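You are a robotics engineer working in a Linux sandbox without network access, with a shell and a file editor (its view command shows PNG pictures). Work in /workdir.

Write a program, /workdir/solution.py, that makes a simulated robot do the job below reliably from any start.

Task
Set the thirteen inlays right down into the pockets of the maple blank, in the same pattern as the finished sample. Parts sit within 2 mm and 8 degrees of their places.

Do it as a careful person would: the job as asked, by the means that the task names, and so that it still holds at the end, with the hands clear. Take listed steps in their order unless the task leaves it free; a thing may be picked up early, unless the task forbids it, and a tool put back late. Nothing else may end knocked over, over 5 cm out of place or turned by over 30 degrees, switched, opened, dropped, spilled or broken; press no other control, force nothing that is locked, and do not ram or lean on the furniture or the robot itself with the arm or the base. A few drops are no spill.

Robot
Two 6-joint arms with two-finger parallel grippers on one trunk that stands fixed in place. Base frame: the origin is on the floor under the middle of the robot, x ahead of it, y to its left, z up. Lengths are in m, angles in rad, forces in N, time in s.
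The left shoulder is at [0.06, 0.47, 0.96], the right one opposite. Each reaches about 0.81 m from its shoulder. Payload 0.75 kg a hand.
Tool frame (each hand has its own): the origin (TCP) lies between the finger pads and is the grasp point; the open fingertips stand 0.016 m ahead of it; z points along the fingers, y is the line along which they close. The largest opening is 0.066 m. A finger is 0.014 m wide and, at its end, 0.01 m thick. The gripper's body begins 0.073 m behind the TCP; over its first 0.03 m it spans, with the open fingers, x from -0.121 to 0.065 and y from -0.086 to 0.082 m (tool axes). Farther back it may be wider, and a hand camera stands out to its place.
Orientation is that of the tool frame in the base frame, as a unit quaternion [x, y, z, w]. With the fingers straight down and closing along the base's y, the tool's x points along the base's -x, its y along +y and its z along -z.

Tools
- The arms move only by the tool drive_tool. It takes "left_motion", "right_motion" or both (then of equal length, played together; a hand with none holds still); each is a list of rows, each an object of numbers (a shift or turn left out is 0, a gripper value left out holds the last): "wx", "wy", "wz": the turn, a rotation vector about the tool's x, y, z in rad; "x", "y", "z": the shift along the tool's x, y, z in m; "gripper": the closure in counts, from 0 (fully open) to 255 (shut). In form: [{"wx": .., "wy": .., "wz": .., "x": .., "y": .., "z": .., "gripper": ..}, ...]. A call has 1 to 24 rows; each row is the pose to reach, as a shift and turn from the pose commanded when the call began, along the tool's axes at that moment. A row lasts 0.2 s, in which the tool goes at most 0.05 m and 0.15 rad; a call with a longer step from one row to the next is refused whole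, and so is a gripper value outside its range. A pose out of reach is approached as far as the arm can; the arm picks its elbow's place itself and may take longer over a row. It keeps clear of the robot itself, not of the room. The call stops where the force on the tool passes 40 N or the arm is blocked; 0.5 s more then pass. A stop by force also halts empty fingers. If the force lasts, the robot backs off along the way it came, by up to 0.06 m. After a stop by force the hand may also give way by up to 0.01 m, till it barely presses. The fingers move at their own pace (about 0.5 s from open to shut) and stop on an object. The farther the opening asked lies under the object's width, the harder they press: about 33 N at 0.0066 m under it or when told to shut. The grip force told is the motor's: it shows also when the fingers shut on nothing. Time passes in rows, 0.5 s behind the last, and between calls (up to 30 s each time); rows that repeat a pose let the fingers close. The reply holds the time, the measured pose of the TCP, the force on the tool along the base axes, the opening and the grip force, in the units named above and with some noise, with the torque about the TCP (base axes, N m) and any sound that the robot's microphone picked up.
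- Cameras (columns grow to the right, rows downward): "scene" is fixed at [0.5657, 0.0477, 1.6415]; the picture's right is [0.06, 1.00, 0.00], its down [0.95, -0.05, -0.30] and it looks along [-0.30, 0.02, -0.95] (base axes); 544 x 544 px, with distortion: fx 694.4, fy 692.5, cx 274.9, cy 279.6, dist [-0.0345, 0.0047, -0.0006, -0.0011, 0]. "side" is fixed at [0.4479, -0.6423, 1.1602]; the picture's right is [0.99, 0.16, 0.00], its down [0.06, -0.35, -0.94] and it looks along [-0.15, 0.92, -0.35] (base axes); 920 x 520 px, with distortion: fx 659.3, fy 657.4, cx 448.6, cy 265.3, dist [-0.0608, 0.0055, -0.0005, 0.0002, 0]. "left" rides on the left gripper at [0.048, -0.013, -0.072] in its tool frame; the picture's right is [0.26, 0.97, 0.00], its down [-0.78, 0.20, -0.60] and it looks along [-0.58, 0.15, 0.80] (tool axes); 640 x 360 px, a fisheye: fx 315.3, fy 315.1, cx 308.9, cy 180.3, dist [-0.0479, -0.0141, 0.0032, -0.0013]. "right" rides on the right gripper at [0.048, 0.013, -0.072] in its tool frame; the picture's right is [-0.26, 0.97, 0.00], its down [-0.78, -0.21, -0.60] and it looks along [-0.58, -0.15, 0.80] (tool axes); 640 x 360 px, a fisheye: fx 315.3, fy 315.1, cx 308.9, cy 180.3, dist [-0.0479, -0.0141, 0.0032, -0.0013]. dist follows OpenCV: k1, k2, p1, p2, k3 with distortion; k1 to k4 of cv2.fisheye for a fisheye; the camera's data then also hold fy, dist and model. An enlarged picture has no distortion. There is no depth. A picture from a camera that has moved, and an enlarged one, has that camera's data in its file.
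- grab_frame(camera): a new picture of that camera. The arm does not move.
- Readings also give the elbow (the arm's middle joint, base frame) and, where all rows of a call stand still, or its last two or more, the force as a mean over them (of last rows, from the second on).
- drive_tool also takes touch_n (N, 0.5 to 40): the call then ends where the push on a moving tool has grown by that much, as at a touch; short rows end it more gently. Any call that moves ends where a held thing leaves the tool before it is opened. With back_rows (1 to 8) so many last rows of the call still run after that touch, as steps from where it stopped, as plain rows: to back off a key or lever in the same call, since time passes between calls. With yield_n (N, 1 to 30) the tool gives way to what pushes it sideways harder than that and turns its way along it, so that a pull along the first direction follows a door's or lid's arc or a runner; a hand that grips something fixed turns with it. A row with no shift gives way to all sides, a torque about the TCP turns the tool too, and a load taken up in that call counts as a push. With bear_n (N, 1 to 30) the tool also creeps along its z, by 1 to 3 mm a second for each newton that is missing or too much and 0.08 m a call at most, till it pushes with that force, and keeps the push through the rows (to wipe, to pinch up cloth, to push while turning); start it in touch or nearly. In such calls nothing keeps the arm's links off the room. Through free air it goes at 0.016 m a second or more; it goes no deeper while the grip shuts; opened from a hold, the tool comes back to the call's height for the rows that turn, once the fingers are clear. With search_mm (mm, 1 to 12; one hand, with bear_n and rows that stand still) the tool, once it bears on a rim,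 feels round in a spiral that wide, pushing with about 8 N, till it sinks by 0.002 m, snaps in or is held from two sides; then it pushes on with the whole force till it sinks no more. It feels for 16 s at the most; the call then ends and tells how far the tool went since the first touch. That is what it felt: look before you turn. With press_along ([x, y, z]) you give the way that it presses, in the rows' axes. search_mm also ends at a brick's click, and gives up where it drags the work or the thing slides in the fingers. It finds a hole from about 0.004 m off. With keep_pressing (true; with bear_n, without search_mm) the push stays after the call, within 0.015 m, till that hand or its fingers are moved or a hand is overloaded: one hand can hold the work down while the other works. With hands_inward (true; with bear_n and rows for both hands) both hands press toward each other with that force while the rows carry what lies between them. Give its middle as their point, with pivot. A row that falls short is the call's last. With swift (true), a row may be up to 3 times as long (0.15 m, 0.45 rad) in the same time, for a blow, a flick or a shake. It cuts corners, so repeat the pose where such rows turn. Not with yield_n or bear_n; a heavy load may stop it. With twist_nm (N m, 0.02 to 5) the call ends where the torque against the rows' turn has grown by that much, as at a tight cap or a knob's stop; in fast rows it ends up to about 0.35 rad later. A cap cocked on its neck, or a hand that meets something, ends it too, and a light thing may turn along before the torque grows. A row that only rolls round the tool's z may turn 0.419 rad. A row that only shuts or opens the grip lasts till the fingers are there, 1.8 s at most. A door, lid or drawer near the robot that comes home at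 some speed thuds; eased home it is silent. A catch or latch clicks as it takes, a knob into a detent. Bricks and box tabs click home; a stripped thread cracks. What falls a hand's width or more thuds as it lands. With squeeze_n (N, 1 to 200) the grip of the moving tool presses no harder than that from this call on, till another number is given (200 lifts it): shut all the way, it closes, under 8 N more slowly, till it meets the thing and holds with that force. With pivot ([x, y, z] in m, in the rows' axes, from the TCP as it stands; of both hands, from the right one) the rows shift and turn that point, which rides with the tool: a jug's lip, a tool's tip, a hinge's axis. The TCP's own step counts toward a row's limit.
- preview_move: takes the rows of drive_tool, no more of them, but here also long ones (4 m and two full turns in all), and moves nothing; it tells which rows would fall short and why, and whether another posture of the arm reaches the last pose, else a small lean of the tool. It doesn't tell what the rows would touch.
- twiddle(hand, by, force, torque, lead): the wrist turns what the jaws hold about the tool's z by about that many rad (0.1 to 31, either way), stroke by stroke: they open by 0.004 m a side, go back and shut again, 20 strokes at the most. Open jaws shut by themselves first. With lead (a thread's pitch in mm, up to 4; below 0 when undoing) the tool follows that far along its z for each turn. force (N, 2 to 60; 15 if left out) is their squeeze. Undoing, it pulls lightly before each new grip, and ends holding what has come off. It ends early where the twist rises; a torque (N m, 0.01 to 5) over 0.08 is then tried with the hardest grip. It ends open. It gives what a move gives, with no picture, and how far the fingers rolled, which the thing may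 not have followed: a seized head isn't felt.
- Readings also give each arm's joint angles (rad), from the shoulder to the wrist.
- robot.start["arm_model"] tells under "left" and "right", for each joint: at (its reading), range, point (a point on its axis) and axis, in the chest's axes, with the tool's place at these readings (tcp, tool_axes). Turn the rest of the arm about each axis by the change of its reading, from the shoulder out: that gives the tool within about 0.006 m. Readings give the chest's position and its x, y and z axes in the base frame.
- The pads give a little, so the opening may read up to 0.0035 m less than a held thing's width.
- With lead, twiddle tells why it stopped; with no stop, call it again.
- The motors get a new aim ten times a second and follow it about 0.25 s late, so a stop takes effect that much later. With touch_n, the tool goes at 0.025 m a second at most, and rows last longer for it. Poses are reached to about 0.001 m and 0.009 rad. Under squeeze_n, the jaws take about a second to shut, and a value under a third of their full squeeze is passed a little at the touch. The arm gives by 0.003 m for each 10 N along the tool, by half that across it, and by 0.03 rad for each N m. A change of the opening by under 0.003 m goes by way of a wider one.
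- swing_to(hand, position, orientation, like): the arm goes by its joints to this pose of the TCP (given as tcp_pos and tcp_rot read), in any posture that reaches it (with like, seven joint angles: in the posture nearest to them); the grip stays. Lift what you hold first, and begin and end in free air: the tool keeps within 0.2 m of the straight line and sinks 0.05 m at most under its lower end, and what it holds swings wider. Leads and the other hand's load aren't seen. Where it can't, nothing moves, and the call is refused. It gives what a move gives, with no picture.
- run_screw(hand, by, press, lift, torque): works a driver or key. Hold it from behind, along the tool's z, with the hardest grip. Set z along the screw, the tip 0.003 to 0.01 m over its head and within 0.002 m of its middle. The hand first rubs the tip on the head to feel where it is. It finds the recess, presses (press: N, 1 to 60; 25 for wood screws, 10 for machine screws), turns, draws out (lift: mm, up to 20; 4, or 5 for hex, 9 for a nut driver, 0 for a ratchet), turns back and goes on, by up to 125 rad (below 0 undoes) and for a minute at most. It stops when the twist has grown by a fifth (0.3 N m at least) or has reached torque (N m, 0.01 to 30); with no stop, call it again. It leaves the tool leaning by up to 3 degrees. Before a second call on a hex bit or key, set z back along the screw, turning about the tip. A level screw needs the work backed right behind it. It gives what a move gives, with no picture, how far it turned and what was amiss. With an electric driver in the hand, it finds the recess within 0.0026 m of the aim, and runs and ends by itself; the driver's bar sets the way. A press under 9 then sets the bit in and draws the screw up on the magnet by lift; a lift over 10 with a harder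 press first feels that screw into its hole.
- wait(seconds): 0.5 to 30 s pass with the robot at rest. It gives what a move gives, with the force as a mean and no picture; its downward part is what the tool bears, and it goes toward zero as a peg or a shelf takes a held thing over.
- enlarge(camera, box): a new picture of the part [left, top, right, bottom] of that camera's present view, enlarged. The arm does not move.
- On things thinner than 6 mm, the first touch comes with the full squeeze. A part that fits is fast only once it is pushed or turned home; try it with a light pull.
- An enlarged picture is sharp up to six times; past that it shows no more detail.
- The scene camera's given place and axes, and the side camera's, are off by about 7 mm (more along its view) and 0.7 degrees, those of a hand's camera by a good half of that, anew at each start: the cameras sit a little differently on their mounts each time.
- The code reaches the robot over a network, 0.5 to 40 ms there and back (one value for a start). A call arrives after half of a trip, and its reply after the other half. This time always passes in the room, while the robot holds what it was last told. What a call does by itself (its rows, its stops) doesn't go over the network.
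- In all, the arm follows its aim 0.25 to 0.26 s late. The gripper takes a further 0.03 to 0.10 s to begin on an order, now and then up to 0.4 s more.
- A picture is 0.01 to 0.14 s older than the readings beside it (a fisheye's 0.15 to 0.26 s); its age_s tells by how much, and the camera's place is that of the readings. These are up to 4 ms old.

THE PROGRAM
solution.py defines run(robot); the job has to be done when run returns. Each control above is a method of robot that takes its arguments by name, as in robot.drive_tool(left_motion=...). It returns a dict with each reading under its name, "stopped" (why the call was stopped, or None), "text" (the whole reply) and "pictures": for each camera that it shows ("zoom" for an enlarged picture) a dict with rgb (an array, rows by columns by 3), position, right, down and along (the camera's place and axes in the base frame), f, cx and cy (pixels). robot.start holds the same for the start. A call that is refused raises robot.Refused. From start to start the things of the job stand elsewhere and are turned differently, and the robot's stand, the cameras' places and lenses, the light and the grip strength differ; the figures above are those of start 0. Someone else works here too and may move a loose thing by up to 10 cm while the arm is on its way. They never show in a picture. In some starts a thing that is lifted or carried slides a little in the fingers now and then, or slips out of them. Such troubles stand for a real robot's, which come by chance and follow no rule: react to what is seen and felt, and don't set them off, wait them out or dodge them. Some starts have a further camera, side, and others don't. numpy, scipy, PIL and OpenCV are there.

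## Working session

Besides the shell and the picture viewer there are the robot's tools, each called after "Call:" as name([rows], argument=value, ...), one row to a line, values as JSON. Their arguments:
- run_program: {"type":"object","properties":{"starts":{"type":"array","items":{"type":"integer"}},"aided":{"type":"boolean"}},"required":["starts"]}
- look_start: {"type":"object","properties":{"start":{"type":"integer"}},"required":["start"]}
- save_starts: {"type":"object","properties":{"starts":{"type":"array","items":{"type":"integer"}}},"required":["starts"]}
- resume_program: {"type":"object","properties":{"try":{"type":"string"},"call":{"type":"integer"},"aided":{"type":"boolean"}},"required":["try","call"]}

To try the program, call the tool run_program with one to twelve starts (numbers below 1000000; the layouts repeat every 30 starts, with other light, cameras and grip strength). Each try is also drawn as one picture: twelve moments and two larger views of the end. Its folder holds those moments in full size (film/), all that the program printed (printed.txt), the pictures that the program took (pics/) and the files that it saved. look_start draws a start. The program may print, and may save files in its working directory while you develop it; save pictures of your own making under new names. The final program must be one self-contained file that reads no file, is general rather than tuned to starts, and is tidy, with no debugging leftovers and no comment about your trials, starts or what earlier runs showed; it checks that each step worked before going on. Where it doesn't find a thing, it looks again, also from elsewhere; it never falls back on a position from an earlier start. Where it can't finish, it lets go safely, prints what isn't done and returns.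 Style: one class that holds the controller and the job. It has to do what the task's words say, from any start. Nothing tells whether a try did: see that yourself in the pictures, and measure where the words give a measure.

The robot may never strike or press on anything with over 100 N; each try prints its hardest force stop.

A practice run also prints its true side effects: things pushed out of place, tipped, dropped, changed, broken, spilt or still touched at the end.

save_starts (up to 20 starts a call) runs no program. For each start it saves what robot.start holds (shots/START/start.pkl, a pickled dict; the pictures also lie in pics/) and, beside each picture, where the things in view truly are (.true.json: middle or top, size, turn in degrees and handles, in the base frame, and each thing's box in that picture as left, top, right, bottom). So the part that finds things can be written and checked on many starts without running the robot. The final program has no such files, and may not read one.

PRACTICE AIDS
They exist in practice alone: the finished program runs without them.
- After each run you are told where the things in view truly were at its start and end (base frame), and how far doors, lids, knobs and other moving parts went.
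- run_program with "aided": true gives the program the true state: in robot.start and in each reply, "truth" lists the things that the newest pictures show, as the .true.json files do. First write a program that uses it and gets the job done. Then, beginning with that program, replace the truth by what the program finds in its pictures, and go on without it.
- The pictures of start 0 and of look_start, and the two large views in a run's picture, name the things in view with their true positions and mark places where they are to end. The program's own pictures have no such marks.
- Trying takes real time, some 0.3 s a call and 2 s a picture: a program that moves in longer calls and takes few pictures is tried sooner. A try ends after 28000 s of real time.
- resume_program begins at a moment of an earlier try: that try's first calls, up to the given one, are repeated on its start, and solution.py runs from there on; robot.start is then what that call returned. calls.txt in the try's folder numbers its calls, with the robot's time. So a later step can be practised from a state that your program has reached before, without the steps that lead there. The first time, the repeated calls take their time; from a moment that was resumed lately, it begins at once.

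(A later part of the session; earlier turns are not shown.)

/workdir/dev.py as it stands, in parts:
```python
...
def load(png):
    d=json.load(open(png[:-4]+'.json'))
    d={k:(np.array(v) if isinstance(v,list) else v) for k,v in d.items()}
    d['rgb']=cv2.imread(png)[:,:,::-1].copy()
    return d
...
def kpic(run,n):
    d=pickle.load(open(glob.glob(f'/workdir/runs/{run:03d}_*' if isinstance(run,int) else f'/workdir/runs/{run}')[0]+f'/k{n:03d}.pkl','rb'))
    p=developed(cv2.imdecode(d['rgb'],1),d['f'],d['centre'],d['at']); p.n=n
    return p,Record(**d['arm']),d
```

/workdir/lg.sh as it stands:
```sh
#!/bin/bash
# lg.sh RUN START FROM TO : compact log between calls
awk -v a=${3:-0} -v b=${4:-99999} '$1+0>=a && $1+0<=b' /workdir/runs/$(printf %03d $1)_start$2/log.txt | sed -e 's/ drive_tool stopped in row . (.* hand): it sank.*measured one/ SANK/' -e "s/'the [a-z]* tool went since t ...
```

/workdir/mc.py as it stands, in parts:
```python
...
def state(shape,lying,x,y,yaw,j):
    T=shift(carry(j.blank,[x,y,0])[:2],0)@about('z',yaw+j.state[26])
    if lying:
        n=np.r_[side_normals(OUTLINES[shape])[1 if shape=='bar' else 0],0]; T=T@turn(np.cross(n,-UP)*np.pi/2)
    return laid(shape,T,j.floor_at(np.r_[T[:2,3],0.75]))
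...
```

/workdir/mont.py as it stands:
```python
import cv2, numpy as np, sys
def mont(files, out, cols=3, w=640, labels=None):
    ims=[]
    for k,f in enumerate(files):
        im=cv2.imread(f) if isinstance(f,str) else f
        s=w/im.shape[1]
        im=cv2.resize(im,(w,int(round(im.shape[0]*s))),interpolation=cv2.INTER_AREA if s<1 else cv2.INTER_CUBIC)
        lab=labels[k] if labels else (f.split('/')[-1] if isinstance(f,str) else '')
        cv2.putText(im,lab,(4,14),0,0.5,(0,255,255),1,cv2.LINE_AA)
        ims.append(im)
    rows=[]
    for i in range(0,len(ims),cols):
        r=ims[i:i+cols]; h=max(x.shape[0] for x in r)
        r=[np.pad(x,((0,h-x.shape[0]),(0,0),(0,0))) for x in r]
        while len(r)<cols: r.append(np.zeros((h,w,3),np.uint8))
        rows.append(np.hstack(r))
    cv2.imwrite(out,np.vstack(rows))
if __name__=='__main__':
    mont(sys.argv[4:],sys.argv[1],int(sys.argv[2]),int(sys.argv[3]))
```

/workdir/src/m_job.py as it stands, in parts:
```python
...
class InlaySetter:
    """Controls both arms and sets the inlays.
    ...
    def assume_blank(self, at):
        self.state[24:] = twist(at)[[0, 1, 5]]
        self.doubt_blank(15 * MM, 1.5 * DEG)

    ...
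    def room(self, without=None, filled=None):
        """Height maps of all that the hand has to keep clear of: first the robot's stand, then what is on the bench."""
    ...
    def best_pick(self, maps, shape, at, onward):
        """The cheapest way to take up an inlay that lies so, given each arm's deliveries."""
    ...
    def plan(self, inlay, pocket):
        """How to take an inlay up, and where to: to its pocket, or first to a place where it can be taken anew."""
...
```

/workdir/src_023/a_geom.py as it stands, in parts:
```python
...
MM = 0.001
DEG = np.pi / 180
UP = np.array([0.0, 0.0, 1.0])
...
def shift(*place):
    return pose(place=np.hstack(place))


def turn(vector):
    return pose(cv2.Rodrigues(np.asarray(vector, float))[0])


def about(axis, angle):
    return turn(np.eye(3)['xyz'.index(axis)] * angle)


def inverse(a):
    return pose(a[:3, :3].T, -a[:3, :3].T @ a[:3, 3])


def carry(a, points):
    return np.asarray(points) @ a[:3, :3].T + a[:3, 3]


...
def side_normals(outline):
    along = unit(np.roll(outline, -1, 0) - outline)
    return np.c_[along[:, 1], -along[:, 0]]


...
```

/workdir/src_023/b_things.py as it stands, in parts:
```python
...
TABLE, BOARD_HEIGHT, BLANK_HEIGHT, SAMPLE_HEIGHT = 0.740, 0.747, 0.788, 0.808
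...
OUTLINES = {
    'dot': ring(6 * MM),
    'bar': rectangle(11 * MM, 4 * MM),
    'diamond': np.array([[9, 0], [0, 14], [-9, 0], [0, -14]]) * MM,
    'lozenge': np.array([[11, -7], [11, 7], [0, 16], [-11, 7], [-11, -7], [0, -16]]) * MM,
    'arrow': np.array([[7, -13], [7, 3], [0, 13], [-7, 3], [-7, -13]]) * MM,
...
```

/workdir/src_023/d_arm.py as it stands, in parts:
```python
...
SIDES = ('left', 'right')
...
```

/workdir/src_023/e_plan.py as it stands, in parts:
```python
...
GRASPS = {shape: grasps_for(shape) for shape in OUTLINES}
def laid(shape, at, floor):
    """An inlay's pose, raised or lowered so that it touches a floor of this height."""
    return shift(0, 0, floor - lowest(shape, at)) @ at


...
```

```bash
cd /workdir && sed -n 830,1110p src/m_job.py
```

```text
        """Slides the blank a little if that frees an inlay which it hems in; returns whether it did."""
        bystanders = [carry(other.pose, SOLIDS[other.shape].corners) for other in self.loose
                      if other.pose[2, 3] < BLANK_HEIGHT and (other is inlay or not self.setbacks_with(other))]
        maps = height_maps(bystanders + [carry(self.sample, SAMPLE_BODY.corners)])
        blank, options = self.blank, [(plan.cost - 1.5, 0.0)]
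        for across in BLANK_SLIDES - self.slid:
            passed = np.array([blank @ shift(across * share, 0, -6 * MM) for share in (0.5, 1)])
            if abs(across) > 10 * MM and intrusion(maps, passed, BASE_EDGES.points)[1].max() <= 0:
                self.state[24:26] = passed[1, :2, 3]
                options.append((self.plan(inlay, pocket).cost + 30 * abs(across), across))
        self.state[24:26], across = blank[:2, 3], min(options, key=lambda option: option[0])[1]
        if across:
            self.slide_blank(inlay.pose[:3, 3], across)
        return bool(across)

    def off_seat(self, arm, pocket):
        """How far the held inlay's lower face is from the pocket's floor."""
        return foot(self.hand(arm) @ arm.held.at) - foot(self.seat(pocket))

    def sight_pocket(self, arm, pocket, reach, clear=True):
        """Measures the blank and, if it is clear of that, the held inlay; returns how far it is from its seat."""
        held = arm.held
        picture = self.look(arm, carry(self.hand(arm), held.at[:3, 3]) - self.off_seat(arm, pocket) / 2, 0.125)
        if clear and not self.refit_held(arm, picture):
            raise Mishap(f'the {name(held)} is not seen in the fingers')
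        block(picture, [(SOLIDS[held.shape], self.hand(arm) @ held.at)])
        self.require_blank(arm, picture, pocket, reach)
        return self.off_seat(arm, pocket)

    def require_blank(self, arm, picture, pocket, reach):
        if not any(self.fit_blank(arm, picture, pocket, span) for span in (reach, 3 * reach)):
            raise Mishap('the blank is not where it was')

    def choose_hook(self, arm, way, tried):
        """The corner to enter by: one toward the arm, for which the hand has room, and not one that has just failed."""
        held, goal = arm.held, way.goal
        seat, grip = self.seat(goal.pocket), inverse(goal.at) @ way.end @ inverse(held.at)
        away = outward(arm.side, seat) @ seat[:3, :3]
        hooks = HOOKS[held.shape] + [Record(tilt=goal.tilt, down=np.zeros(3), pull=np.zeros(3), cost=2)]
        poses = np.vstack([way_in(held.shape, hook, goal.tilt, 0, [1, 6, 13]) for hook in hooks])
        costs = self.rate(self.room(), arm, seat @ shift(2 * MM * UP) @ poses @ grip, np.full(len(poses), held.width), 0)
        costs = [0.5 * min(cost, 50) + hook.cost + 0.6 * (hook.down + unit(hook.pull)) @ away + (hook.pull @ away > 0)
                 + 0.7 * sum(hook.down @ other.down > 0.9 for other in tried)
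                 for hook, cost in zip(hooks, costs.reshape(-1, 3).max(1))]
        return hooks[np.argmin(costs)]

    def enter(self, arm, way, hook, aim):
        """Holds the inlay over its pocket by sight, and leads it in with a little twisting of the wrist."""
        held, pocket = arm.held, way.goal.pocket
        poses = way_in(held.shape, hook, way.goal.tilt, aim @ self.seat(pocket)[:3, :3]) @ inverse(way.goal.at) @ way.end
        hands = self.seat(pocket) @ poses @ inverse(held.at)
        for _ in range(3):
            self.follow(arm, self.line(arm, backed_off(hands[0], 3 * MM))[:-1] + self.run_up(arm, hands[0]))
            self.sight_pocket(arm, pocket, 4 * MM)
            hands = self.seat(pocket) @ poses @ inverse(held.at)
            if np.linalg.norm(gap(hands[0], self.hand(arm))[:3]) < 3.5 * MM:
                break
        path, rows = np.array([self.posture(arm, hand) for hand in hands]), np.arange(len(hands))
        descent = path[7] - path[1]
        run_up = np.sign(descent) * np.maximum(0.01 - np.abs(descent), 0) * [1, 0, 1, 0, 0, 0]
        path -= np.outer(np.interp(rows, [1, 4.5], [1, 0]), run_up)
        path[:, 5] += np.interp(rows, [6, 7, 19, 21], [0, 2.5, 2.5, 0]) * DEG * np.where(rows % 4 < 2, 1, -1)
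        self.follow(arm, path, free=False)
        self.doubt_blank(1 * MM, 0.3 * DEG)

    def press(self, arm, hand, depths, sway=0.0, drag=np.zeros(3)):
        """Presses down from a pose by these depths in turn, swaying, twisting and at last dragging; then eases off."""
        away = outward(arm.side, hand)
        radius, path = (hand[:3, 3] - SHOULDERS[arm.side]) @ away, []
        for k, depth in enumerate(depths):
            aside = drag * np.clip(3 * k / len(depths) - 1.3, 0, 1) - SLIDE * max(depth, 0) * away
            joints = self.posture(arm, shift(aside - depth * UP) @ hand)
            size = np.clip(min(k, len(depths) - 2 - k) / 2, 0, 1)
            joints[0] += size * sway / radius * np.sin(k * np.pi / 3)
            joints[5] += size * 3 * DEG * (1 if k % 4 < 2 else -1)
            path.append(joints)
        self.follow(arm, path, free=False)
        self.send(arm, [self.posture(arm, shift(0, 0, -2 * MM) @ self.hand(arm)) - SAG] * 2)
        arm.direction = np.zeros(6)
        self.doubt_blank(1 * MM, 0.3 * DEG)

    def insert(self, arm, pocket, end):
        """Brings the held inlay into its pocket and lets it go there; each miss corrects the aim of the next try."""
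        held, aim, tried = arm.held, -1.5 * MM * outward(arm.side, end), []
        self.travel(arm, shift(0, 0, POCKET_DEPTH + 14 * MM) @ end @ inverse(held.at))
        for _ in range(MOST_TRIES):
            self.sight_pocket(arm, pocket, 5 * MM)
            way = self.best_delivery(arm, self.seat_goals(pocket))
            if way.cost > 12 or np.linalg.norm(gap(held.first, held.at)[3:]) > 14 * DEG:
                raise Mishap(f'the {name(held)} sits badly in the fingers')
            if np.linalg.norm(gap(self.hand(arm) @ held.at, way.end)[3:]) > 0.5:
                self.travel(arm, shift(0, 0, POCKET_DEPTH + 14 * MM) @ way.end @ inverse(held.at))
            tried.append(self.choose_hook(arm, way, tried))
            last, deep = inverse(self.seat(pocket)) @ way.end, 2.3 * MM + 0.6 * (foot(way.end) - foot(self.seat(pocket)))[2]
            self.enter(arm, way, tried[-1], aim)
            off = self.sight_pocket(arm, pocket, 4 * MM, clear=False)
            if deep < off[2] < POCKET_DEPTH and np.linalg.norm(off[:2]) < 2.3 * MM:
                self.press(arm, shift(0, 0, 2 * MM) @ self.seat(pocket) @ last @ inverse(held.at),
                           np.linspace(2, 7, 20) * MM, 1.8 * MM)
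                off, deep = self.sight_pocket(arm, pocket, 4 * MM, clear=False), deep + 0.7 * MM
            if off[2] < deep and np.linalg.norm(off[:2]) < 3 * MM:
                return self.let_go(arm)
            aim = aim - 0.35 * off * [1, 1, 0]
            aim *= min(1, 3.5 * MM / np.linalg.norm(aim))
            self.withdraw(arm, 15 * MM)
        raise Mishap(f'the {name(held)} does not go into its pocket')

    # ------------------------------------------------------------ checking the work

    def judge(self, picture, pocket):
        """How the right inlay sits in a pocket, by a picture in which the blank has been fitted."""
        seat, (colour, shape), bodies = self.seat(pocket), self.kind(pocket), picture.bodies
        picture.bodies = [(solid, at) for solid, at in bodies if np.linalg.norm(at[:3, 3] - seat[:3, 3]) > 5 * MM]
        picture.bodies += [(SOLIDS[POCKETS[k][0]], self.seat(k)) for k in self.done - {pocket}]
        variance = scatter([0.5 * MM, 0.5 * MM, 3 * MM], [5 * DEG, 5 * DEG, 2 * DEG])
        fit = refit_inlay(picture, Record(colour=colour, shape=shape), seat, variance, 3 * MM, BLANK_HEIGHT + 1 * MM)
        picture.bodies, off = bodies, gap(seat, fit.pose)
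        aside, tilt = np.linalg.norm(off[:2]), np.linalg.norm(off[3:])
        near = fit.support > 0.8 and fit.coloured > 0.5 and aside < 2.5 * MM and -1.2 * MM < off[2] < 6 * MM
        home = near and aside < 1 * MM and off[2] < 1.2 * MM and tilt < 4 * DEG
        return Record(home=home, proud=near and not home and tilt < 20 * DEG, pose=fit.pose)

    def check(self, pockets, heading):
        """Looks slantwise at neighbouring pockets, from this heading, and judges each."""
        middle = pockets[len(pockets) // 2]
        arm, picture = self.view(self.seat(middle)[:3, 3], 0.135, 0.12, heading=heading, lean=25 * DEG)
        block(picture, [(SOLIDS[POCKETS[k][0]], self.seat(k)) for k in pockets if k not in self.done])
        self.require_blank(arm, picture, middle, 4 * MM)
        return [self.judge(picture, k) for k in pockets]

    def press_home(self, pocket, at):
        """Presses with the shut fingertips on an inlay that stands proud, and drags it off the rim if it rests there."""
        top = carry(self.seat(pocket), THICKNESS / 2 * UP)
        astray = (foot(at) - foot(self.seat(pocket))) * [1, 1, 0]
        hands = np.array([leaning(top, heading, lean) @ shift(-PAD_HALF_WIDTH * np.sign(lean), 0, 0)
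                          for heading, lean in zip(HEADINGS, LEANS)])
        arm, hand = self.best_hand(self.room(filled=[]), hands, 0.1 * HEADINGS ** 2, 0, 0)
        relative = inverse(self.blank) @ hand
        self.travel(arm, shift(0, 0, 16 * MM) @ self.blank @ relative, opening=0, squeeze_n=SQUEEZE)
        self.fit_blank(arm, self.look(arm, top, 0.14), pocket, 5 * MM)
        hand = shift(0, 0, 3 * MM) @ self.blank @ relative
        self.settle(arm, shift(0, 0, 5 * MM) @ hand, 1.5 * MM)
        self.press(arm, hand, np.minimum(np.linspace(-3, 12, 22), 8) * MM,
                   drag=-2 * astray * (np.linalg.norm(astray) > 1.4 * MM))
        self.withdraw(arm, 14 * MM)

    def confirm(self, pocket):
        """Looks, and presses if need be, till an inlay is right down; otherwise it counts as loose again."""
        self.done.discard(pocket)
        misses = 0
        for heading in (0, 0.7, -0.7, 0.35):
            verdict, = self.check([pocket], heading)
            if verdict.home:
                return self.done.add(pocket)
            misses += not verdict.proud
            if misses == 3 or heading == 0.35:
                break
            if verdict.proud:
                self.press_home(pocket, verdict.pose)
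        colour, shape = self.kind(pocket)
        self.presume(colour, shape, shift(0, 0, 3 * MM) @ self.seat(pocket), 0.4)
        raise Mishap(f'the {colour} {shape} does not sit in its pocket')

    def review(self):
        """Looks over all the inlays that have been set, and sees to those that are no longer right down."""
        for group in ((0, 1, 2), (3, 4, 5), (6,), (7, 8, 9), (10, 11, 12)):
            pockets = [k for k in group if k in self.done and k not in self.reviewed]
            for pocket, verdict in zip(pockets, self.check(pockets, -0.3) if pockets else ()):
                if not verdict.home:
                    self.failures[pocket] += 1
                    self.confirm(pocket)
                self.reviewed.add(pocket)

    # ------------------------------------------------------------ the whole job

    def take(self, inlay, pocket, plan):
        """Has a close look at an inlay and takes it up; returns the plan by which it did so."""
        try:
            inlay = self.inspect(inlay, plan)
            plan = self.plan(inlay, pocket)
            hemmed_in = plan.cost > AWKWARD and self.setbacks_with(inlay) and inlay.pose[2, 3] < BLANK_HEIGHT
            if hemmed_in and self.make_room(inlay, pocket, plan):
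                inlay = self.inspect(inlay, self.plan(inlay, pocket))
                plan = self.plan(inlay, pocket)
            if np.isinf(plan.cost):
                raise Mishap(f'the {name(inlay)} cannot be reached')
            self.pick(inlay, plan)
        except Mishap:
            self.setbacks.append(inlay)
            raise
        return plan

    def fill(self, pocket, inlay, plan):
        """Takes an inlay to its pocket, by way of a resting place where it has to be gripped anew."""
        for _ in range(4):
            plan = self.take(inlay, pocket, plan)
            if plan.goal.pocket is not None:
                self.reviewed.clear()
                self.failures[pocket] += 1
                self.insert(plan.arm, pocket, plan.end)
                self.confirm(pocket)
                self.failures[pocket] -= 1
                self.searches = 0
                return
            inlay = self.set_down(plan.arm, plan.end)
        self.failures[pocket] += 1
        raise Mishap(f'the {name(inlay)} cannot be turned the right way')

    def free_hands(self):
        """Lifts the hands clear, and sets down what they still hold."""
        for arm in self.arms.values():
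            if arm.held and arm.opening < 3 * MM:
                arm.held = None
            if not arm.parked and arm.command is not None:
                self.withdraw(arm, 20 * MM, opening=None if arm.held else arm.opening + 4 * MM)
            if arm.held:
                self.set_down(arm)

    def prepare(self):
        """Finds the blank, measures the arms against it, and reads the pattern."""
        self.find_blank()
        for arm in self.arms.values():
            self.calibrate(arm)
        if np.linalg.norm(gap(self.bench, self.blank)[:2]) < 25 * MM:
            self.bench = self.blank
        overview = self.learn_pattern()
        self.order_pockets()
        self.survey(overview)

    def advance(self):
        """Does the next step of the job; returns whether there was one."""
        if self.troubled:
            self.free_hands()
            if self.earlier:
                self.survey(self.overview())
            self.troubled = False
        if not self.earlier:
            self.prepare()
        task = self.next_task()
        if task.cost > OUT_OF_TURN and self.lacking() and self.searches < min(task.cost / 6, MOST_SEARCHES):
            self.search()
        elif np.isfinite(task.cost):
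            self.fill(task.pocket, task.inlay, task.plan)
        elif self.done - self.reviewed:
            self.review()
        else:
            return False
        return True

    def note(self, trouble):
        print(f'Looking again: {trouble}.')

    def run(self):
        mishaps = 0
        while mishaps < (MOST_MISHAPS if self.earlier else 4):
            try:
                if not self.advance():
                    break
            except Mishap as trouble:
                self.note(trouble)
                mishaps, self.troubled = mishaps + 1, True
        self.leave()

    def leave(self):
        """Takes the hands away and tells how far the job has got."""
        for step in (self.free_hands, self.free_hands, self.park_both):
            try:
                step()
            except Mishap as trouble:
                self.note(trouble)
        missing = [f'{self.colours[k] or "the"} {POCKETS[k][0]} (pocket {k + 1} from the right)'
                   for k in range(len(POCKETS)) if k not in self.done]
        print('Not set: ' + ', '.join(missing) if missing else 'All thirteen inlays are set.')


def run(robot):
    InlaySetter(robot).run()
```

```bash
cd /workdir && for s in 0 1 38 47 95; do echo "=== $s"; n=$(grep -m1 DROPPING runs/024_start$s/log.txt | awk '{print $1}'); ./lg.sh 24 $s $n 999 | grep -v 'blank pic' | grep -E 'DROPP|plan|MISHAP|SLID|survey|SEARCH' | head -24; done
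```

```text
=== 0
 53 120 DROPPING ('teal', 'lozenge') 6 (596.7 40.1 796.0) 0.7334030303654526
 63 126 survey 13 lacking set()
 63 126 SEARCHED 1 13 lacking set()
 69 126 survey 13 lacking set()
 69 126 plan 6 teal lozenge (597.4 41.3 746.6) t0 y-163 s0.90 cost inf
 74 165 MISHAP the teal lozenge is not where it was seen
 83 171 survey 13 lacking {('teal', 'lozenge')}
 83 171 plan 6 teal lozenge (597.4 41.3 746.6) t0 y-163 s0.90 cost inf
 89 171 survey 13 lacking {('teal', 'lozenge')}
 110 290 SEARCHED 2 15 lacking {('teal', 'lozenge')}
 118 298 survey 13 lacking {('teal', 'lozenge')}
 125 356 SEARCHED 3 14 lacking set()
 125 356 plan 6 teal lozenge (597.4 41.3 746.6) t0 y-163 s0.91 cost inf
 132 378 plan 6 teal lozenge (597.4 41.3 746.6) t0 y-163 s0.91 cost inf
 132 378 MISHAP the teal lozenge cannot be reached
 141 386 survey 14 lacking set()
 141 386 plan 6 teal lozenge (597.4 41.3 746.6) t0 y-163 s0.90 cost inf
 146 412 plan 6 teal lozenge (597.4 42.2 746.5) t0 y-163 s0.64 cost inf
 146 412 MISHAP the teal lozenge cannot be reached
 155 421 survey 14 lacking set()
 155 421 plan 6 teal lozenge (597.5 57.0 752.3) t90 y93 s0.40 cost inf
 164 457 plan 6 teal lozenge (596.9 42.4 746.5) t0 y-163 s0.93 cost inf
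 164 457 MISHAP the teal lozenge cannot be reached
 173 465 survey 13 lacking {('teal', 'lozenge')}
=== 1
 50 114 DROPPING ('black', 'bar') 8 (588.5 82.8 791.8) 1.4038181125902685
 63 120 survey 13 lacking set()
 63 120 SEARCHED 1 13 lacking set()
 72 120 survey 13 lacking set()
 72 120 plan 8 black bar (596.9 83.4 748.0) t9 y-179 s0.58 cost inf
 77 164 MISHAP the black bar is not where it was seen
 89 169 survey 13 lacking {('black', 'bar')}
 89 169 plan 8 black bar (596.9 83.4 748.0) t9 y-179 s0.58 cost inf
 98 169 survey 13 lacking {('black', 'bar')}
 119 301 SEARCHED 2 14 lacking {('black', 'bar')}
 119 301 plan 8 black bar (597.2 82.4 746.5) t0 y-179 s0.56 cost inf
 126 320 MISHAP the black bar is not where it was seen
 138 325 survey 13 lacking {('black', 'bar')}
 138 325 plan 8 black bar (596.9 83.4 748.0) t9 y-179 s0.58 cost inf
 147 325 survey 13 lacking {('black', 'bar')}
 168 473 SEARCHED 3 14 lacking {('black', 'bar')}
 168 473 plan 8 black bar (597.7 84.8 746.5) t0 y-179 s0.86 cost inf
 175 490 MISHAP the black bar is not where it was seen
 187 496 survey 12 lacking {('black', 'bar')}
 196 496 survey 12 lacking {('black', 'bar')}
 217 618 SEARCHED 4 14 lacking {('black', 'bar')}
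 217 618 plan 8 black bar (598.5 82.9 746.5) t0 y2 s0.83 cost inf
 224 634 plan 8 black bar (598.5 82.9 746.5) t0 y2 s0.83 cost inf
 224 634 plan 8 black bar (598.5 82.9 746.5) t0 y2 s0.83 cost inf
=== 38
 52 128 DROPPING ('red', 'dot') 7 (658.1 -34.7 805.5) 3.9832845323108748
 62 134 survey 13 lacking set()
 62 134 SEARCHED 1 13 lacking set()
 68 134 survey 13 lacking set()
 68 134 plan 7 red dot (660.1 -33.8 746.0) t90 y133 s0.86 cost inf
 71 183 plan 7 red dot (658.2 -35.2 746.0) t90 y136 s0.84 cost inf
 71 183 MISHAP the red dot cannot be reached
 80 193 survey 13 lacking {('red', 'dot')}
 80 193 plan 7 red dot (660.1 -33.8 746.0) t90 y-46 s0.87 cost inf
 86 193 survey 14 lacking {('red', 'dot')}
 101 280 SEARCHED 2 14 lacking set()
 101 280 plan 7 red dot (554.9 38.4 748.4) t58 y-139 s0.79 cost 10.6 left w12 slant 29>30 roll 9 rest (534.4 -2.0 753.5) t0
 108 305 MISHAP the red dot is not where it was seen
 117 312 survey 13 lacking {('red', 'dot')}
 117 312 plan 7 red dot (660.1 -33.8 746.0) t90 y133 s0.87 cost inf
 120 344 plan 7 red dot (659.6 -34.2 746.0) t90 y136 s0.85 cost inf
 120 344 MISHAP the red dot cannot be reached
 129 356 survey 13 lacking {('red', 'dot')}
 129 356 plan 7 red dot (660.1 -33.8 746.0) t90 y133 s0.86 cost inf
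 135 356 survey 13 lacking {('red', 'dot')}
 158 500 SEARCHED 3 14 lacking {('red', 'dot')}
 158 500 plan 7 red dot (658.9 -34.0 746.0) t90 y137 s0.87 cost inf
 162 511 MISHAP the red dot is not where it was seen
 171 518 survey 13 lacking {('red', 'dot')}
=== 47
 53 127 DROPPING ('purple', 'diamond') 9 (542.4 4.9 799.6) 0.39373793411403235
 63 133 survey 11 lacking {('purple', 'diamond')}
 73 179 SEARCHED 1 13 lacking set()
 82 186 survey 12 lacking set()
 82 186 plan 9 purple diamond (549.0 5.9 746.5) t0 y17 s0.40 cost inf
 85 209 plan 9 purple diamond (548.4 2.0 746.5) t0 y-162 s0.85 cost inf
 85 209 MISHAP the purple diamond cannot be reached
 94 217 survey 13 lacking {('purple', 'diamond')}
 94 217 plan 9 purple diamond (548.4 2.0 746.5) t0 y-162 s0.40 cost inf
 100 217 survey 12 lacking {('purple', 'diamond')}
 120 333 SEARCHED 2 14 lacking {('purple', 'diamond')}
 120 333 plan 9 purple diamond (548.9 7.2 746.5) t0 y20 s0.87 cost inf
 125 348 plan 9 purple diamond (549.1 1.5 746.5) t0 y-162 s0.86 cost inf
 125 348 MISHAP the purple diamond cannot be reached
 134 357 survey 12 lacking {('purple', 'diamond')}
 134 357 plan 9 purple diamond (549.1 1.5 746.5) t0 y-162 s0.40 cost inf
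 140 357 survey 13 lacking {('purple', 'diamond')}
 161 487 SEARCHED 3 13 lacking {('purple', 'diamond')}
 161 487 plan 9 purple diamond (548.7 3.0 746.5) t0 y-162 s0.95 cost inf
 166 503 plan 9 purple diamond (548.1 1.2 746.5) t0 y-162 s0.88 cost inf
 166 503 MISHAP the purple diamond cannot be reached
 175 512 survey 12 lacking {('purple', 'diamond')}
 175 512 plan 9 purple diamond (548.1 1.2 746.5) t0 y-162 s0.40 cost inf
 178 536 plan 9 purple diamond (548.9 2.1 746.5) t0 y-162 s0.84 cost inf
=== 95
 63 146 DROPPING ('black', 'bar') 8 (581.0 -17.6 793.7) 1.2539644886422825
 76 152 survey 13 lacking set()
 76 152 SEARCHED 1 13 lacking set()
 85 152 survey 13 lacking set()
 85 152 plan 8 black bar (588.7 -35.5 743.9) t90 y78 s0.79 cost inf
 88 191 plan 8 black bar (586.3 -36.6 744.0) t90 y77 s0.70 cost inf
 88 191 MISHAP the black bar cannot be reached
 100 200 survey 13 lacking {('black', 'bar')}
 100 200 plan 8 black bar (588.7 -35.5 743.9) t90 y78 s0.77 cost inf
 109 200 survey 13 lacking {('black', 'bar')}
 129 323 SEARCHED 2 13 lacking {('black', 'bar')}
 129 323 plan 8 black bar (587.6 -36.6 743.9) t90 y78 s0.86 cost inf
 131 334 plan 8 black bar (587.4 -34.3 743.9) t90 y78 s0.75 cost inf
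 131 334 MISHAP the black bar cannot be reached
 143 342 survey 13 lacking {('black', 'bar')}
 143 342 plan 8 black bar (588.6 -35.5 743.9) t90 y-102 s0.76 cost inf
 152 342 survey 13 lacking {('black', 'bar')}
 173 483 SEARCHED 3 13 lacking {('black', 'bar')}
 173 483 plan 8 black bar (587.1 -33.5 743.9) t90 y80 s0.92 cost inf
 175 493 plan 8 black bar (587.4 -33.7 744.0) t90 y78 s0.69 cost inf
 175 493 MISHAP the black bar cannot be reached
 187 502 survey 13 lacking {('black', 'bar')}
 187 502 plan 8 black bar (588.7 -35.5 743.9) t90 y-102 s0.74 cost inf
 190 526 plan 8 black bar (585.3 -33.7 743.9) t90 y78 s0.73 cost inf
```

```bash
cd /workdir && cat src/b_things.py src/e_plan.py
```

```text
# ---------------------------------------------------------------- the things of the job

TABLE, BOARD_HEIGHT, BLANK_HEIGHT, SAMPLE_HEIGHT = 0.740, 0.747, 0.788, 0.808
THICKNESS = 13 * MM
OUTLINES = {
    'dot': ring(6 * MM),
    'bar': rectangle(11 * MM, 4 * MM),
    'diamond': np.array([[9, 0], [0, 14], [-9, 0], [0, -14]]) * MM,
    'lozenge': np.array([[11, -7], [11, 7], [0, 16], [-11, 7], [-11, -7], [0, -16]]) * MM,
    'arrow': np.array([[7, -13], [7, 3], [0, 13], [-7, 3], [-7, -13]]) * MM,
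}
SOLIDS = {shape: prism(outline, -THICKNESS / 2, THICKNESS / 2, 0.4 * MM) if shape == 'dot' else
          prism(grown(outline, -0.1 * MM), -THICKNESS / 2, THICKNESS / 2, 0.85 * MM) for shape, outline in OUTLINES.items()}
HALF_ROW = [('dot', 29), ('bar', 46), ('diamond', 71), ('bar', 96), ('dot', 113), ('arrow', 139)]
POCKETS = ([(shape, shift(0, -y * MM, 0) @ about('z', np.pi)) for shape, y in HALF_ROW[::-1]]
           + [('lozenge', pose())] + [(shape, shift(0, y * MM, 0)) for shape, y in HALF_ROW])
POCKET_PLAY = 0.3 * MM
POCKET_DEPTH = 5 * MM
BLANK_TOP = rectangle(19 * MM, 165 * MM)
POCKET_EDGES = [placed(flat_edges(grown(OUTLINES[shape], POCKET_PLAY), 1, 0.03 * MM), at) for shape, at in POCKETS]
BLANK_EDGES = flat_edges(BLANK_TOP, 0, 0.1 * MM, 2 * MM)
BASE_EDGES = placed(flat_edges(rectangle(26.3 * MM, 186 * MM), 0, 0.4 * MM, 2 * MM), shift(0, 0, -38 * MM))
BLANK_EDGES.rim[:], BASE_EDGES.rim[:] = False, False
BLANK_BODY = prism(rectangle(19 * MM, 186 * MM), -38 * MM, 0, step=1.0)
BLANK_BASE = prism(rectangle(27 * MM, 186 * MM), TABLE - BLANK_HEIGHT, -38 * MM, step=1.0)
SEATS = [at @ shift(0, 0, THICKNESS / 2 - POCKET_DEPTH) for _, at in POCKETS]
SAMPLE_BODY = prism(rectangle(24 * MM, 170 * MM), TABLE - SAMPLE_HEIGHT, 0, step=1.0)
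BOARD_OUTLINE = rectangle(41 * MM, 180 * MM)
# What else is on the bench (a tray, a vice with a cue, things at the back): spans in x and y from the blank, and top.
NEIGHBOURS = [prism(rectangle(np.ptp(xs) / 2, np.ptp(ys) / 2) + np.mean([xs, ys], 1), TABLE - BLANK_HEIGHT,
                    top - BLANK_HEIGHT, step=1.0)
              for xs, ys, top in (((-0.17, -0.01), (0.255, 0.56), 0.752), ((-0.17, -0.01), (0.268, 0.56), 0.8),
                                  ((0.003, 0.075), (0.213, 0.56), 0.775), ((0.015, 0.075), (0.25, 0.56), 0.85),
                                  ((0.19, 0.39), (0, 0.6), 0.95))]


def lowest(shape, poses):
    """The height of an inlay's lowest point."""
    solid = SOLIDS[shape]
    return (poses[..., 2, :3] @ solid.corners.T).min(-1) + poses[..., 2, 3] - solid.radius


# ---------------------------------------------------------------- room for the hand

MAP_CORNER, MAP_SIZE, MAP_MARGINS = np.array([0.0, -0.7]), (1000, 1400), (1, 3, 6)
BODY_BOXES = [((-30, 38), (-88, 88), (-135, -87)), ((-123, -26), (-28, 28), (-175, -100)),
              ((34, 67), (-28, 28), (-125, -80)), ((-42, 44), (-42, 42), (-260, -135))]
BODY_POINTS = np.array([(x, y, z) for xs, ys, zs in BODY_BOXES for z in zs
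                        for x in np.linspace(*xs, 6) for y in np.linspace(*ys, 2 + (ys[1] - ys[0]) // 14)]) * MM
PAD_POINTS = np.array([(across * PAD_HALF_WIDTH, out * PAD_THICKNESS, -back * MM) for back in (0, 3, 6, 10, 14)
                       for across in (-1, -0.5, 0, 0.5, 1) for out in (0, 0.5, 1) if not back or abs(across) == 1])
SHANK_POINTS = np.array([(3.8 + across * min(5 + 0.34 * back, 28), out, -back) for back in (18, 24, 32, 42, 54, 70, 87)
                         for across in (-1, -0.5, 0, 0.5, 1) for out in (0, min(2 + 0.45 * back, 30))]) * MM


def on_both_fingers(points, opening):
    points = points + [0, opening / 2, 0]
    return np.vstack([points, points * [1, -1, 1]])


def hand_points(opening):
    return np.vstack([BODY_POINTS, on_both_fingers(np.vstack([PAD_POINTS, SHANK_POINTS]), opening)])


def height_maps(things):
    """Maps of how high things, each given by its corners, stand on the table: one for each margin round them."""
    maps = np.full((len(MAP_MARGINS), *MAP_SIZE), TABLE, np.float32)
    for corners in sorted(things, key=lambda corners: corners[:, 2].max()):
        hull = cv2.convexHull(np.round((corners[:, :2] - MAP_CORNER) / MM)[:, ::-1].astype(np.int32))
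        for heights, margin in zip(maps, MAP_MARGINS):
            cv2.fillConvexPoly(heights, hull, corners[:, 2].max())
            cv2.polylines(heights, [hull], True, corners[:, 2].max(), 2 * margin - 1)
    return maps


def intrusion(maps, hands, points):
    """How deep, at most, the points of a hand lie in each map, for each of the hand's poses."""
    places = points @ np.swapaxes(hands[:, :3, :3], 1, 2) + hands[:, None, :3, 3]
    cells = np.clip(np.round((places[..., :2] - MAP_CORNER) / MM).astype(int), 0, np.array(MAP_SIZE) - 1)
    return (maps[:, cells[..., 0], cells[..., 1]] - places[..., 2]).max(-1)


def crowding(maps, hands, width, opening):
    """A cost for how closely the hand, open or shut on that width, comes to things; infinite if it strikes them."""
    points = np.vstack([hand_points(opening), on_both_fingers(PAD_POINTS, width)])
    tight, near, wide = np.maximum(intrusion(maps, hands, points), 0) / MM
    return np.where(tight < 2.5, 1.5 * tight + 0.3 * np.minimum(near, 4) + 0.1 * np.minimum(wide, 4), np.inf)


def box(outline, at, top):
    return np.c_[carry(at, np.c_[outline, np.zeros(len(outline))])[:, :2], np.full(len(outline), top)]


# ---------------------------------------------------------------- grasps

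# The ways to pinch each shape from the side: the hand's heading in degrees, and a cost for pinching corners.
PINCHES = {'dot': [(0, 0)],
           'bar': [(0, 0), (90, 0.3)],
           'diamond': [(57.3, 0), (-57.3, 0), (0, 4), (90, 3)],
           'lozenge': [(90, 0), (39.3, 0.2), (-39.3, 0.2), (0, 4)],
           'arrow': [(90, 0), (-90, 0), (0, 1.2), (180, 1.2)]}
SPINS = {shape: np.array([about('z', 2 * np.pi * k / count) for k in range(count)])
         for shape, count in (('dot', 24), ('bar', 2), ('diamond', 2), ('lozenge', 2), ('arrow', 1))}
SYMMETRIES = {shape: np.concatenate([spins, spins @ about('y', np.pi)]) for shape, spins in SPINS.items()}
TOPPLING = {shape: np.arctan2((outline * side_normals(outline)).sum(1).min(), THICKNESS / 2)
            for shape, outline in OUTLINES.items()}


def grasps_for(shape):
    """Poses of the hand in the inlay's frame, each with the width that it grips and a cost.

    The first kind leaves the part free that goes into the pocket. The second keeps the pads off the floor both
    when the inlay lies on its side and when it stands. The third holds it by its top and bottom. Rolling the
    hand off a grasp has a price, which is high where a finger could rise off the arrow's point.
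    """
    rows, middle = [], shift(0, -3 * MM * (shape == 'arrow'), 0)
    for heading, cost in PINCHES[shape]:
        frame = (middle if abs(heading) == 90 else pose()) @ about('z', heading * DEG)
        along, across = ((OUTLINES[shape] - frame[:2, 3]) @ frame[:2, :2]).T
        width, pointed = np.ptp(across).round(4), shape == 'arrow' and abs(heading) != 90
        depths = ((3.5 * MM, 0, 0.1),) if pointed else ((1 * MM, 0, 0.1), (1 * MM, 1.5 * MM, 0.5))
        for lean in np.arange(-90, 91, 6) * DEG:
            way, rise, run = np.sign(lean), PAD_HALF_WIDTH * abs(np.sin(lean)), PAD_HALF_WIDTH * np.cos(lean)
            if abs(lean) < 62 * DEG:
                rows.append((frame @ leaning([way * rise, 0, rise + 0.3 * MM], 0, lean), width, cost))
            for depth, back, extra in depths if abs(lean) > 28 * DEG else ():
                tip = [way * min(depth, (way * along).max() - 1.3 * MM - run), 0, max(-1 * MM, rise - 5.2 * MM)]
                rows.append((frame @ leaning(tip, 0, lean) @ shift(0, 0, -back), width, cost + extra))
    for way in np.arange(1 if shape == 'dot' else 24) * 15 * DEG:
        frame = middle @ about('z', way) @ about('x', np.pi / 2)
        overlap = -((OUTLINES[shape] - frame[:2, 3]) @ frame[:2, 2]).min()
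        rows += [(frame @ shift(0, 0, -back), THICKNESS, cost) for back, cost in ((0, 0.5), (2.5 * MM, 1.3))
                 if overlap - back > 3.4 * MM]
    hands, widths, costs = map(np.array, zip(*rows))
    return Record(hands=hands, widths=widths, costs=costs,
                  roll_prices=np.where((widths > 20 * MM) & (shape == 'arrow'), 200, 18))


GRASPS = {shape: grasps_for(shape) for shape in OUTLINES}


def laid(shape, at, floor):
    """An inlay's pose, raised or lowered so that it touches a floor of this height."""
    return shift(0, 0, floor - lowest(shape, at)) @ at


def foot(at):
    """The middle of the lower face of an inlay that stands about upright."""
    return at[:3, 3] - THICKNESS / 2 * np.sign(at[2, 2]) * at[:3, 2]


def slant(hands):
    """The angle between the fingers and straight down."""
    return np.arccos(np.clip(-hands[..., 2, 2], -1, 1))


def tipped(shape, poses, axes, angle):
    """An inlay's poses, each turned about its axis, with the lowest point kept at its height."""
    out = poses.copy()
    out[..., :3, :3] = Rotation.from_rotvec(axes * angle).as_matrix() @ poses[..., :3, :3]
    out[..., 2, 3] += lowest(shape, poses) - lowest(shape, out)
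    return out


def backed_off(hand, distance):
    """A hand pose moved back along the way by which the fingers come over a thing: upward, along their pads."""
    return shift(distance * unit(UP - hand[:3, 1] * hand[2, 1])) @ hand


def unlike(shape, a, b):
    """The angle between two attitudes of an inlay, its symmetries aside."""
    traces = np.trace((inverse(a) @ b @ SYMMETRIES[shape])[:, :3, :3], axis1=1, axis2=2)
    return np.arccos(np.clip((traces.max() - 1) / 2, -1, 1))


def apart(one, other):
    return np.linalg.norm(one.pose[:3, 3] - other.pose[:3, 3])


def kind_of(inlay):
    return inlay.colour, inlay.shape


def name(inlay):
    return ' '.join(kind_of(inlay))


def alike(one, other):
    return kind_of(one) == kind_of(other) and apart(one, other) < 12 * MM


# ---------------------------------------------------------------- the way into a pocket

def hooks_for(shape):
    """The ways to enter with one corner first: the tilt that dips it, and the direction into the pocket's corner."""
    outline = OUTLINES[shape]
    if shape == 'dot':
        ways = [(way, 1.2 * way) for way in ring(1, 12)]
    else:
        sides = np.stack([np.roll(outline, 1, 0) - outline, np.roll(outline, -1, 0) - outline], 1)
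        ways = zip(unit(-np.linalg.inv(sides).sum(-1)), grown(outline, 1.0) - outline)
    return [Record(tilt=angle * np.r_[-down[1], down[0], 0], down=np.r_[down, 0], pull=np.r_[pull, 0], cost=cost)
            for down, pull in ways for angle, cost in ((13 * DEG, 0), (8 * DEG, 1))]


HOOKS = {shape: hooks_for(shape) for shape in OUTLINES}


def in_pocket(shape, tilt, aside=np.zeros(3), height=0.0):
    """An inlay's pose in the frame of its seat: tilted, shifted aside, and this high over the pocket's floor."""
    return laid(shape, shift(aside - 5 * MM * UP) @ turn(tilt) @ shift(5 * MM * UP), height - THICKNESS / 2)


def way_in(shape, hook, last_tilt, aim, rows=np.arange(23)):
    """The poses, in the frame of its seat, through which an inlay is led into its pocket.

    It comes down tilted, dips one corner into the pocket, draws that against the walls and is righted there.
    Meanwhile it is led off by aim, because the soft arm slides outward when it bears on something.
    """
    shares = np.interp(rows, [1, 7, 19], [1.5, 1.2, 0])
    pulls = np.interp(rows, [7, 12, 18, 21], [-1.2, 2.5, 2.5, 0]) * MM
    leads = np.interp(rows, [5, 7, 18, 21], [0, 1, 1, 0])
    heights = np.interp(rows, [1, 5, 7, 12, 19], [12, 5, 1.5, 1.5, -2]) * MM
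    return np.array([in_pocket(shape, last_tilt + share * (hook.tilt - last_tilt), pull * hook.pull + lead * aim, height)
                     for share, pull, lead, height in zip(shares, pulls, leads, heights)])
```

```bash
cd /workdir && cat t12.py mc2.py dev.py; for s in 0 1 47 95; do ./lg.sh 24 $s 0 90 | grep -E 'assume|sample' | tail -2; done
```

```text
# offline planning over the layouts (flat and lying inlays from truth)
from dev import *
L=pickle.load(open('layouts.pkl','rb'))
def job(i):
    class R: start=pickle.load(open(f'/workdir/shots/{i}/start.pkl','rb'))
    j=InlaySetter(R); p=as_picture(R.start['pictures']['scene'])
    sc,B=match_row(p,contrast(p,8),shift(.55,0,.788),(.2,.25),np.arange(-10,11)*DEG)
    j.assume_blank(B); j.bench=j.blank; j.colours='red black teal purple black red teal red black purple teal black red'.split()
    j.find_board(p); j.sample=j.blank@shift(.1,0,.02)
    for t in L[i]:
        if not t['name'].endswith(' inlay'): continue
        c,sh=t['name'].split()[:2]; T=shift(t['centre'])@about('z',(t['yaw']+90)*DEG)
        if t['tilt']>70:
            n=np.r_[side_normals(OUTLINES[sh])[1 if sh=='bar' else 0],0]; T=T@turn(np.cross(n,-UP)*np.pi/2); T=laid(sh,T,TABLE if t['centre'][2]<.7505 else BOARD_HEIGHT)
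        elif t['tilt']>5: T=T@turn(np.r_[ring(1,7)[i%7],0]*t['tilt']*DEG)
        j.loose.append(Record(colour=c,shape=sh,pose=T,resting=not 5<t['tilt']<70,support=1.,tilt=t['tilt']))
    return j
if __name__=='__main__':
  for i in map(int,sys.argv[1:]):
    j=job(i); out=[]; t0=time.time(); j.order_pockets(); out.append('ord %.0fs'%(time.time()-t0))
    while j.open_pockets():
        task=j.next_task()
        if np.isinf(task.plan.cost):
            for x in j.loose:
                free={s:Record(costs=np.zeros(len(GRASPS[x.shape].costs)),goals=[None]*999,poses=np.zeros((999,4,4))) for s in SIDES}
                puts=[min(j.deliveries(j.room(),a,x.shape,GRASPS[x.shape],j.seat_goals(k)).costs.min() for a in j.arms.values()) for k in j.candidates(kind_of(x))[1]]
                out.append(f"\n   STUCK {x.shape} {x.tilt} rel {carry(inverse(j.blank),x.pose[:3,3])*1000} abs {x.pose[:2,3]} pick {j.best_pick(j.room(x),x.shape,x.pose,free).cost:.1f} puts {np.array(puts)}")
            break
        k,inl,pl=task.pocket,task.inlay,task.plan; o=f"{inl.shape[:2]}{k}{'' if inl.tilt==0 else '/%d'%inl.tilt}:{pl.cost:.1f}"
        n=0
        while pl.goal.pocket is None and n<4:
            inl.pose=pl.goal.at; inl.resting=True; pl=j.plan(inl,k); o+='>'; n+=1
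        (out if pl.cost>2.2 or n>1 or float(o.split(':')[1].strip('>'))>4 else []).append(o+f"{pl.arm.side[0]}{slant(pl.end@pl.grasp)/DEG:.0f}t{np.degrees(np.arccos(abs(pl.end[2,2]))):.0f}"); j.forget(inl); j.done.add(k)
    print(i,'%.3f %.0fs'%(j.blank[0,3],time.time()-t0),' '.join(out),flush=True)
from mc import *
def one(a):
    i,shape,lying=a; j=job(i); j.loose=[]; j.done=set(range(13))-{7}; rng=np.random.default_rng(1); out=[]
    j.state[24]=0.603+0.05*round((j.state[24]-0.603)/0.05); j.bench=j.blank; j.sample=j.blank@shift(.11,0,.02)
    free={s:Record(costs=np.zeros(len(GRASPS[shape].costs)),goals=[None]*999,poses=np.zeros((999,4,4))) for s in SIDES}
    Ts=[state(shape,lying,rng.uniform(.04,.075),rng.uniform(-.15,.15),rng.uniform(0,2*np.pi),j) for _ in range(16)]
    x0=j.state[24]
    for pull in (0,20,40,70):
        j.state[24]=x0-pull*MM; maps=j.room()
        out.append('%2d'%sum(np.isinf(j.best_pick(maps,shape,T,free).cost) for T in Ts))
    return '%d %.3f %-8s %d  '%(i,x0,shape,lying)+'  '.join(out)
if __name__=='__main__':
    print('inf of 16 at pull 0 20 40 70')
    with Pool(2) as P: print('\n'.join(P.map(one,[(int(i),s,l) for i in sys.argv[1:] for s,l in (('dot',0),('dot',1),('bar',0),('bar',1),('diamond',0),('arrow',0),('lozenge',0))])))
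import glob, json, pickle, time, sys
for f in sorted(glob.glob('/workdir/src/*.py')): exec(compile(open(f).read(),f,'exec'))
np.set_printoptions(precision=4,suppress=True,linewidth=200)
from mont import mont
def load(png):
    d=json.load(open(png[:-4]+'.json'))
    d={k:(np.array(v) if isinstance(v,list) else v) for k,v in d.items()}
    d['rgb']=cv2.imread(png)[:,:,::-1].copy()
    return d
def draw(pic,fits,scale=1,gain=1.0):
    im=np.clip(pic.rgb[:,:,::-1].astype(np.float32)*gain,0,255).astype(np.uint8)
    if scale!=1: im=cv2.resize(im,None,fx=scale,fy=scale,interpolation=cv2.INTER_CUBIC)
    for f in fits:
        if f is None or not hasattr(f,'edges'): continue
        for p,h in zip(project(pic,carry(f.at,f.edges.points)),f.hits):
            if np.abs(p).max()<5000: cv2.circle(im,tuple(np.round(((p+0.5)*scale-0.5)*16).astype(int)),14,(0,255,0) if h>0.4 else (255,0,255),-1,cv2.LINE_AA,4)
    return im
def show(six): return '[%s |%s]'%(' '.join('%6.2f'%x for x in six[:3]*1000),' '.join('%6.2f'%x for x in six[3:]/DEG))
def kpic(run,n):
    d=pickle.load(open(glob.glob(f'/workdir/runs/{run:03d}_*' if isinstance(run,int) else f'/workdir/runs/{run}')[0]+f'/k{n:03d}.pkl','rb'))
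    p=developed(cv2.imdecode(d['rgb'],1),d['f'],d['centre'],d['at']); p.n=n
    return p,Record(**d['arm']),d
 39 71 sample 14 rbtpbrtrbp??? [ 0.6488 0.0857 -0.0938]
 43 79 sample 15 rbtpbrtrbptbr [ 0.6491 0.0897 -0.0938]
 3 4 assume blank [0.552 0.036 0. ]
 40 67 sample 13 rbtpbrtrbptbr [0.6442 0.0046 0.1602]
 40 78 sample 14 rbtpbrt?????? [ 0.607 -0.0152 -0.1239]
 43 85 sample 15 rbtpbrtrbptbr [ 0.607 -0.0152 -0.1239]
 41 71 sample 13 ??tpbrtrbptbr [ 0.6571 -0.0802 -0.0531]
 43 79 sample 14 rbtpbrtrbptbr [ 0.6531 -0.08 -0.0531]
```

```bash
cd /workdir && ./lg.sh 24 0 132 147 | head -50
```

```text
 132 378 plan 6 teal lozenge (597.4 41.3 746.6) t0 y-163 s0.91 cost inf
 132 378 MISHAP the teal lozenge cannot be reached
 141 386 overview pic 40 cast [ 0.0089 -0.0045]
 141 386 found pic 40 black bar (382.8 -104.2 746.5) t0 y167 s0.92
 141 386 found pic 40 red arrow (503.4 220.3 746.9) t90 y-71 s0.86
 141 386 found pic 40 black bar (372.9 194.9 746.5) t0 y-82 s0.89
 141 386 found pic 40 purple diamond (431.0 -66.6 753.5) t0 y11 s0.96
 141 386 found pic 40 purple diamond (392.2 118.9 746.5) t0 y-83 s0.90
 141 386 found pic 40 teal lozenge (597.4 41.3 746.6) t0 y-163 s0.90
 141 386 found pic 40 teal bar (498.8 -40.3 751.6) t37 y-147 s0.96
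 141 386 found pic 40 red arrow (489.4 117.4 748.5) t13 y-178 s0.96
 141 386 found pic 40 teal bar (474.8 11.3 753.5) t0 y81 s0.90
 141 386 found pic 40 red dot (476.0 -91.9 753.5) t0 y150 s0.93
 141 386 found pic 40 red dot (473.9 62.7 753.5) t0 y151 s0.94
 141 386 found pic 40 black dot (418.0 -25.2 753.5) t0 y177 s0.91
 141 386 found pic 40 black dot (429.0 88.0 753.5) t0 y171 s0.94
 141 386 survey 14 lacking set()
 141 386 plan 6 teal lozenge (597.4 41.3 746.6) t0 y-163 s0.90 cost inf
 146 412 found pic 42 teal lozenge (597.4 42.2 746.5) t0 y-163 s0.64
 146 412 plan 6 teal lozenge (597.4 42.2 746.5) t0 y-163 s0.64 cost inf
 146 412 MISHAP the teal lozenge cannot be reached
```

```bash
cd /workdir && cat > t41.py <<'EOF'
from dev import *
from multiprocessing import Pool
def case(a):
    st,k,c,sh,xyz,tilt,yaw=a
    class R: start=pickle.load(open(f'/workdir/shots/0/start.pkl','rb'))
    j=InlaySetter(R); n=len(glob.glob(f'runs/024_start{st}/k*.pkl')); p,_,d=kpic(f'024_start{st}',n)
    j.assume_blank(d['blank']); j.bench=d['bench']; j.board=d['board']; j.sample=d['sample']; j.colours='red black teal purple black red teal red black purple teal black red'.split()
    j.done=set(range(13))-{k}
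    T=shift(np.array(xyz)*MM)@about('z',yaw*DEG)
    if tilt>70:
        n=np.r_[side_normals(OUTLINES[sh])[1 if sh=='bar' else 0],0]; T=T@turn(np.cross(n,-UP)*np.pi/2)
    T=laid(sh,T,TABLE); inl=Record(colour=c,shape=sh,pose=T,resting=True,support=1.); j.loose=[inl]
    free={s:Record(costs=np.zeros(len(GRASPS[sh].costs)),goals=[None]*999,poses=np.zeros((999,4,4))) for s in SIDES}
    B=j.blank; out=['%d %s blank %.3f rel %s gap-to-sample %.0f'%(st,sh,B[0,3],(carry(inverse(B),T[:3,3])*1e3).round(0),-carry(inverse(j.sample),T[:3,3])[0]*1e3-24)]
    for across in (0,-18,-32,-42):
        j.state[24:26]=(B@shift(across*MM,0,0))[:2,3]; t0=time.time(); pl=j.plan(inl,k)
        out.append('%d: pick %.1f plan %.1f'%(across,j.best_pick(j.room(inl),sh,T,free).cost,pl.cost))
    return ' | '.join(out)
if __name__=='__main__':
    with Pool(2) as P: print('\n'.join(P.map(case,[(0,6,'teal','lozenge',(597.4,41.3,746),0,-163),(1,8,'black','bar',(597.7,83,746),0,-179),(38,7,'red','dot',(660,-34,746),90,133),(47,9,'purple','diamond',(548.7,2,746),0,-162),(95,8,'black','bar',(587.4,-34.3,744),90,78)])))
EOF
python3 t41.py
```

```text
0 lozenge blank 0.554 rel [ 43.   3. -41.] gap-to-sample 23 | 0: pick inf plan inf | -18: pick inf plan inf | -32: pick 2.9 plan 4.6 | -42: pick 2.2 plan 3.8
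1 bar blank 0.553 rel [ 45.  45. -41.] gap-to-sample 9 | 0: pick inf plan inf | -18: pick inf plan inf | -32: pick 2.5 plan 4.3 | -42: pick 2.5 plan 4.3
38 dot blank 0.609 rel [ 51.  28. -42.] gap-to-sample 34 | 0: pick inf plan inf | -18: pick inf plan inf | -32: pick inf plan inf | -42: pick inf plan inf
47 diamond blank 0.499 rel [ 50.  66. -41.] gap-to-sample 36 | 0: pick inf plan inf | -18: pick 3.4 plan 3.6 | -32: pick 2.0 plan 2.1 | -42: pick 1.8 plan 1.9
95 bar blank 0.544 rel [ 43.  28. -44.] gap-to-sample 48 | 0: pick inf plan inf | -18: pick inf plan inf | -32: pick inf plan inf | -42: pick 5.9 plan 10.5
```

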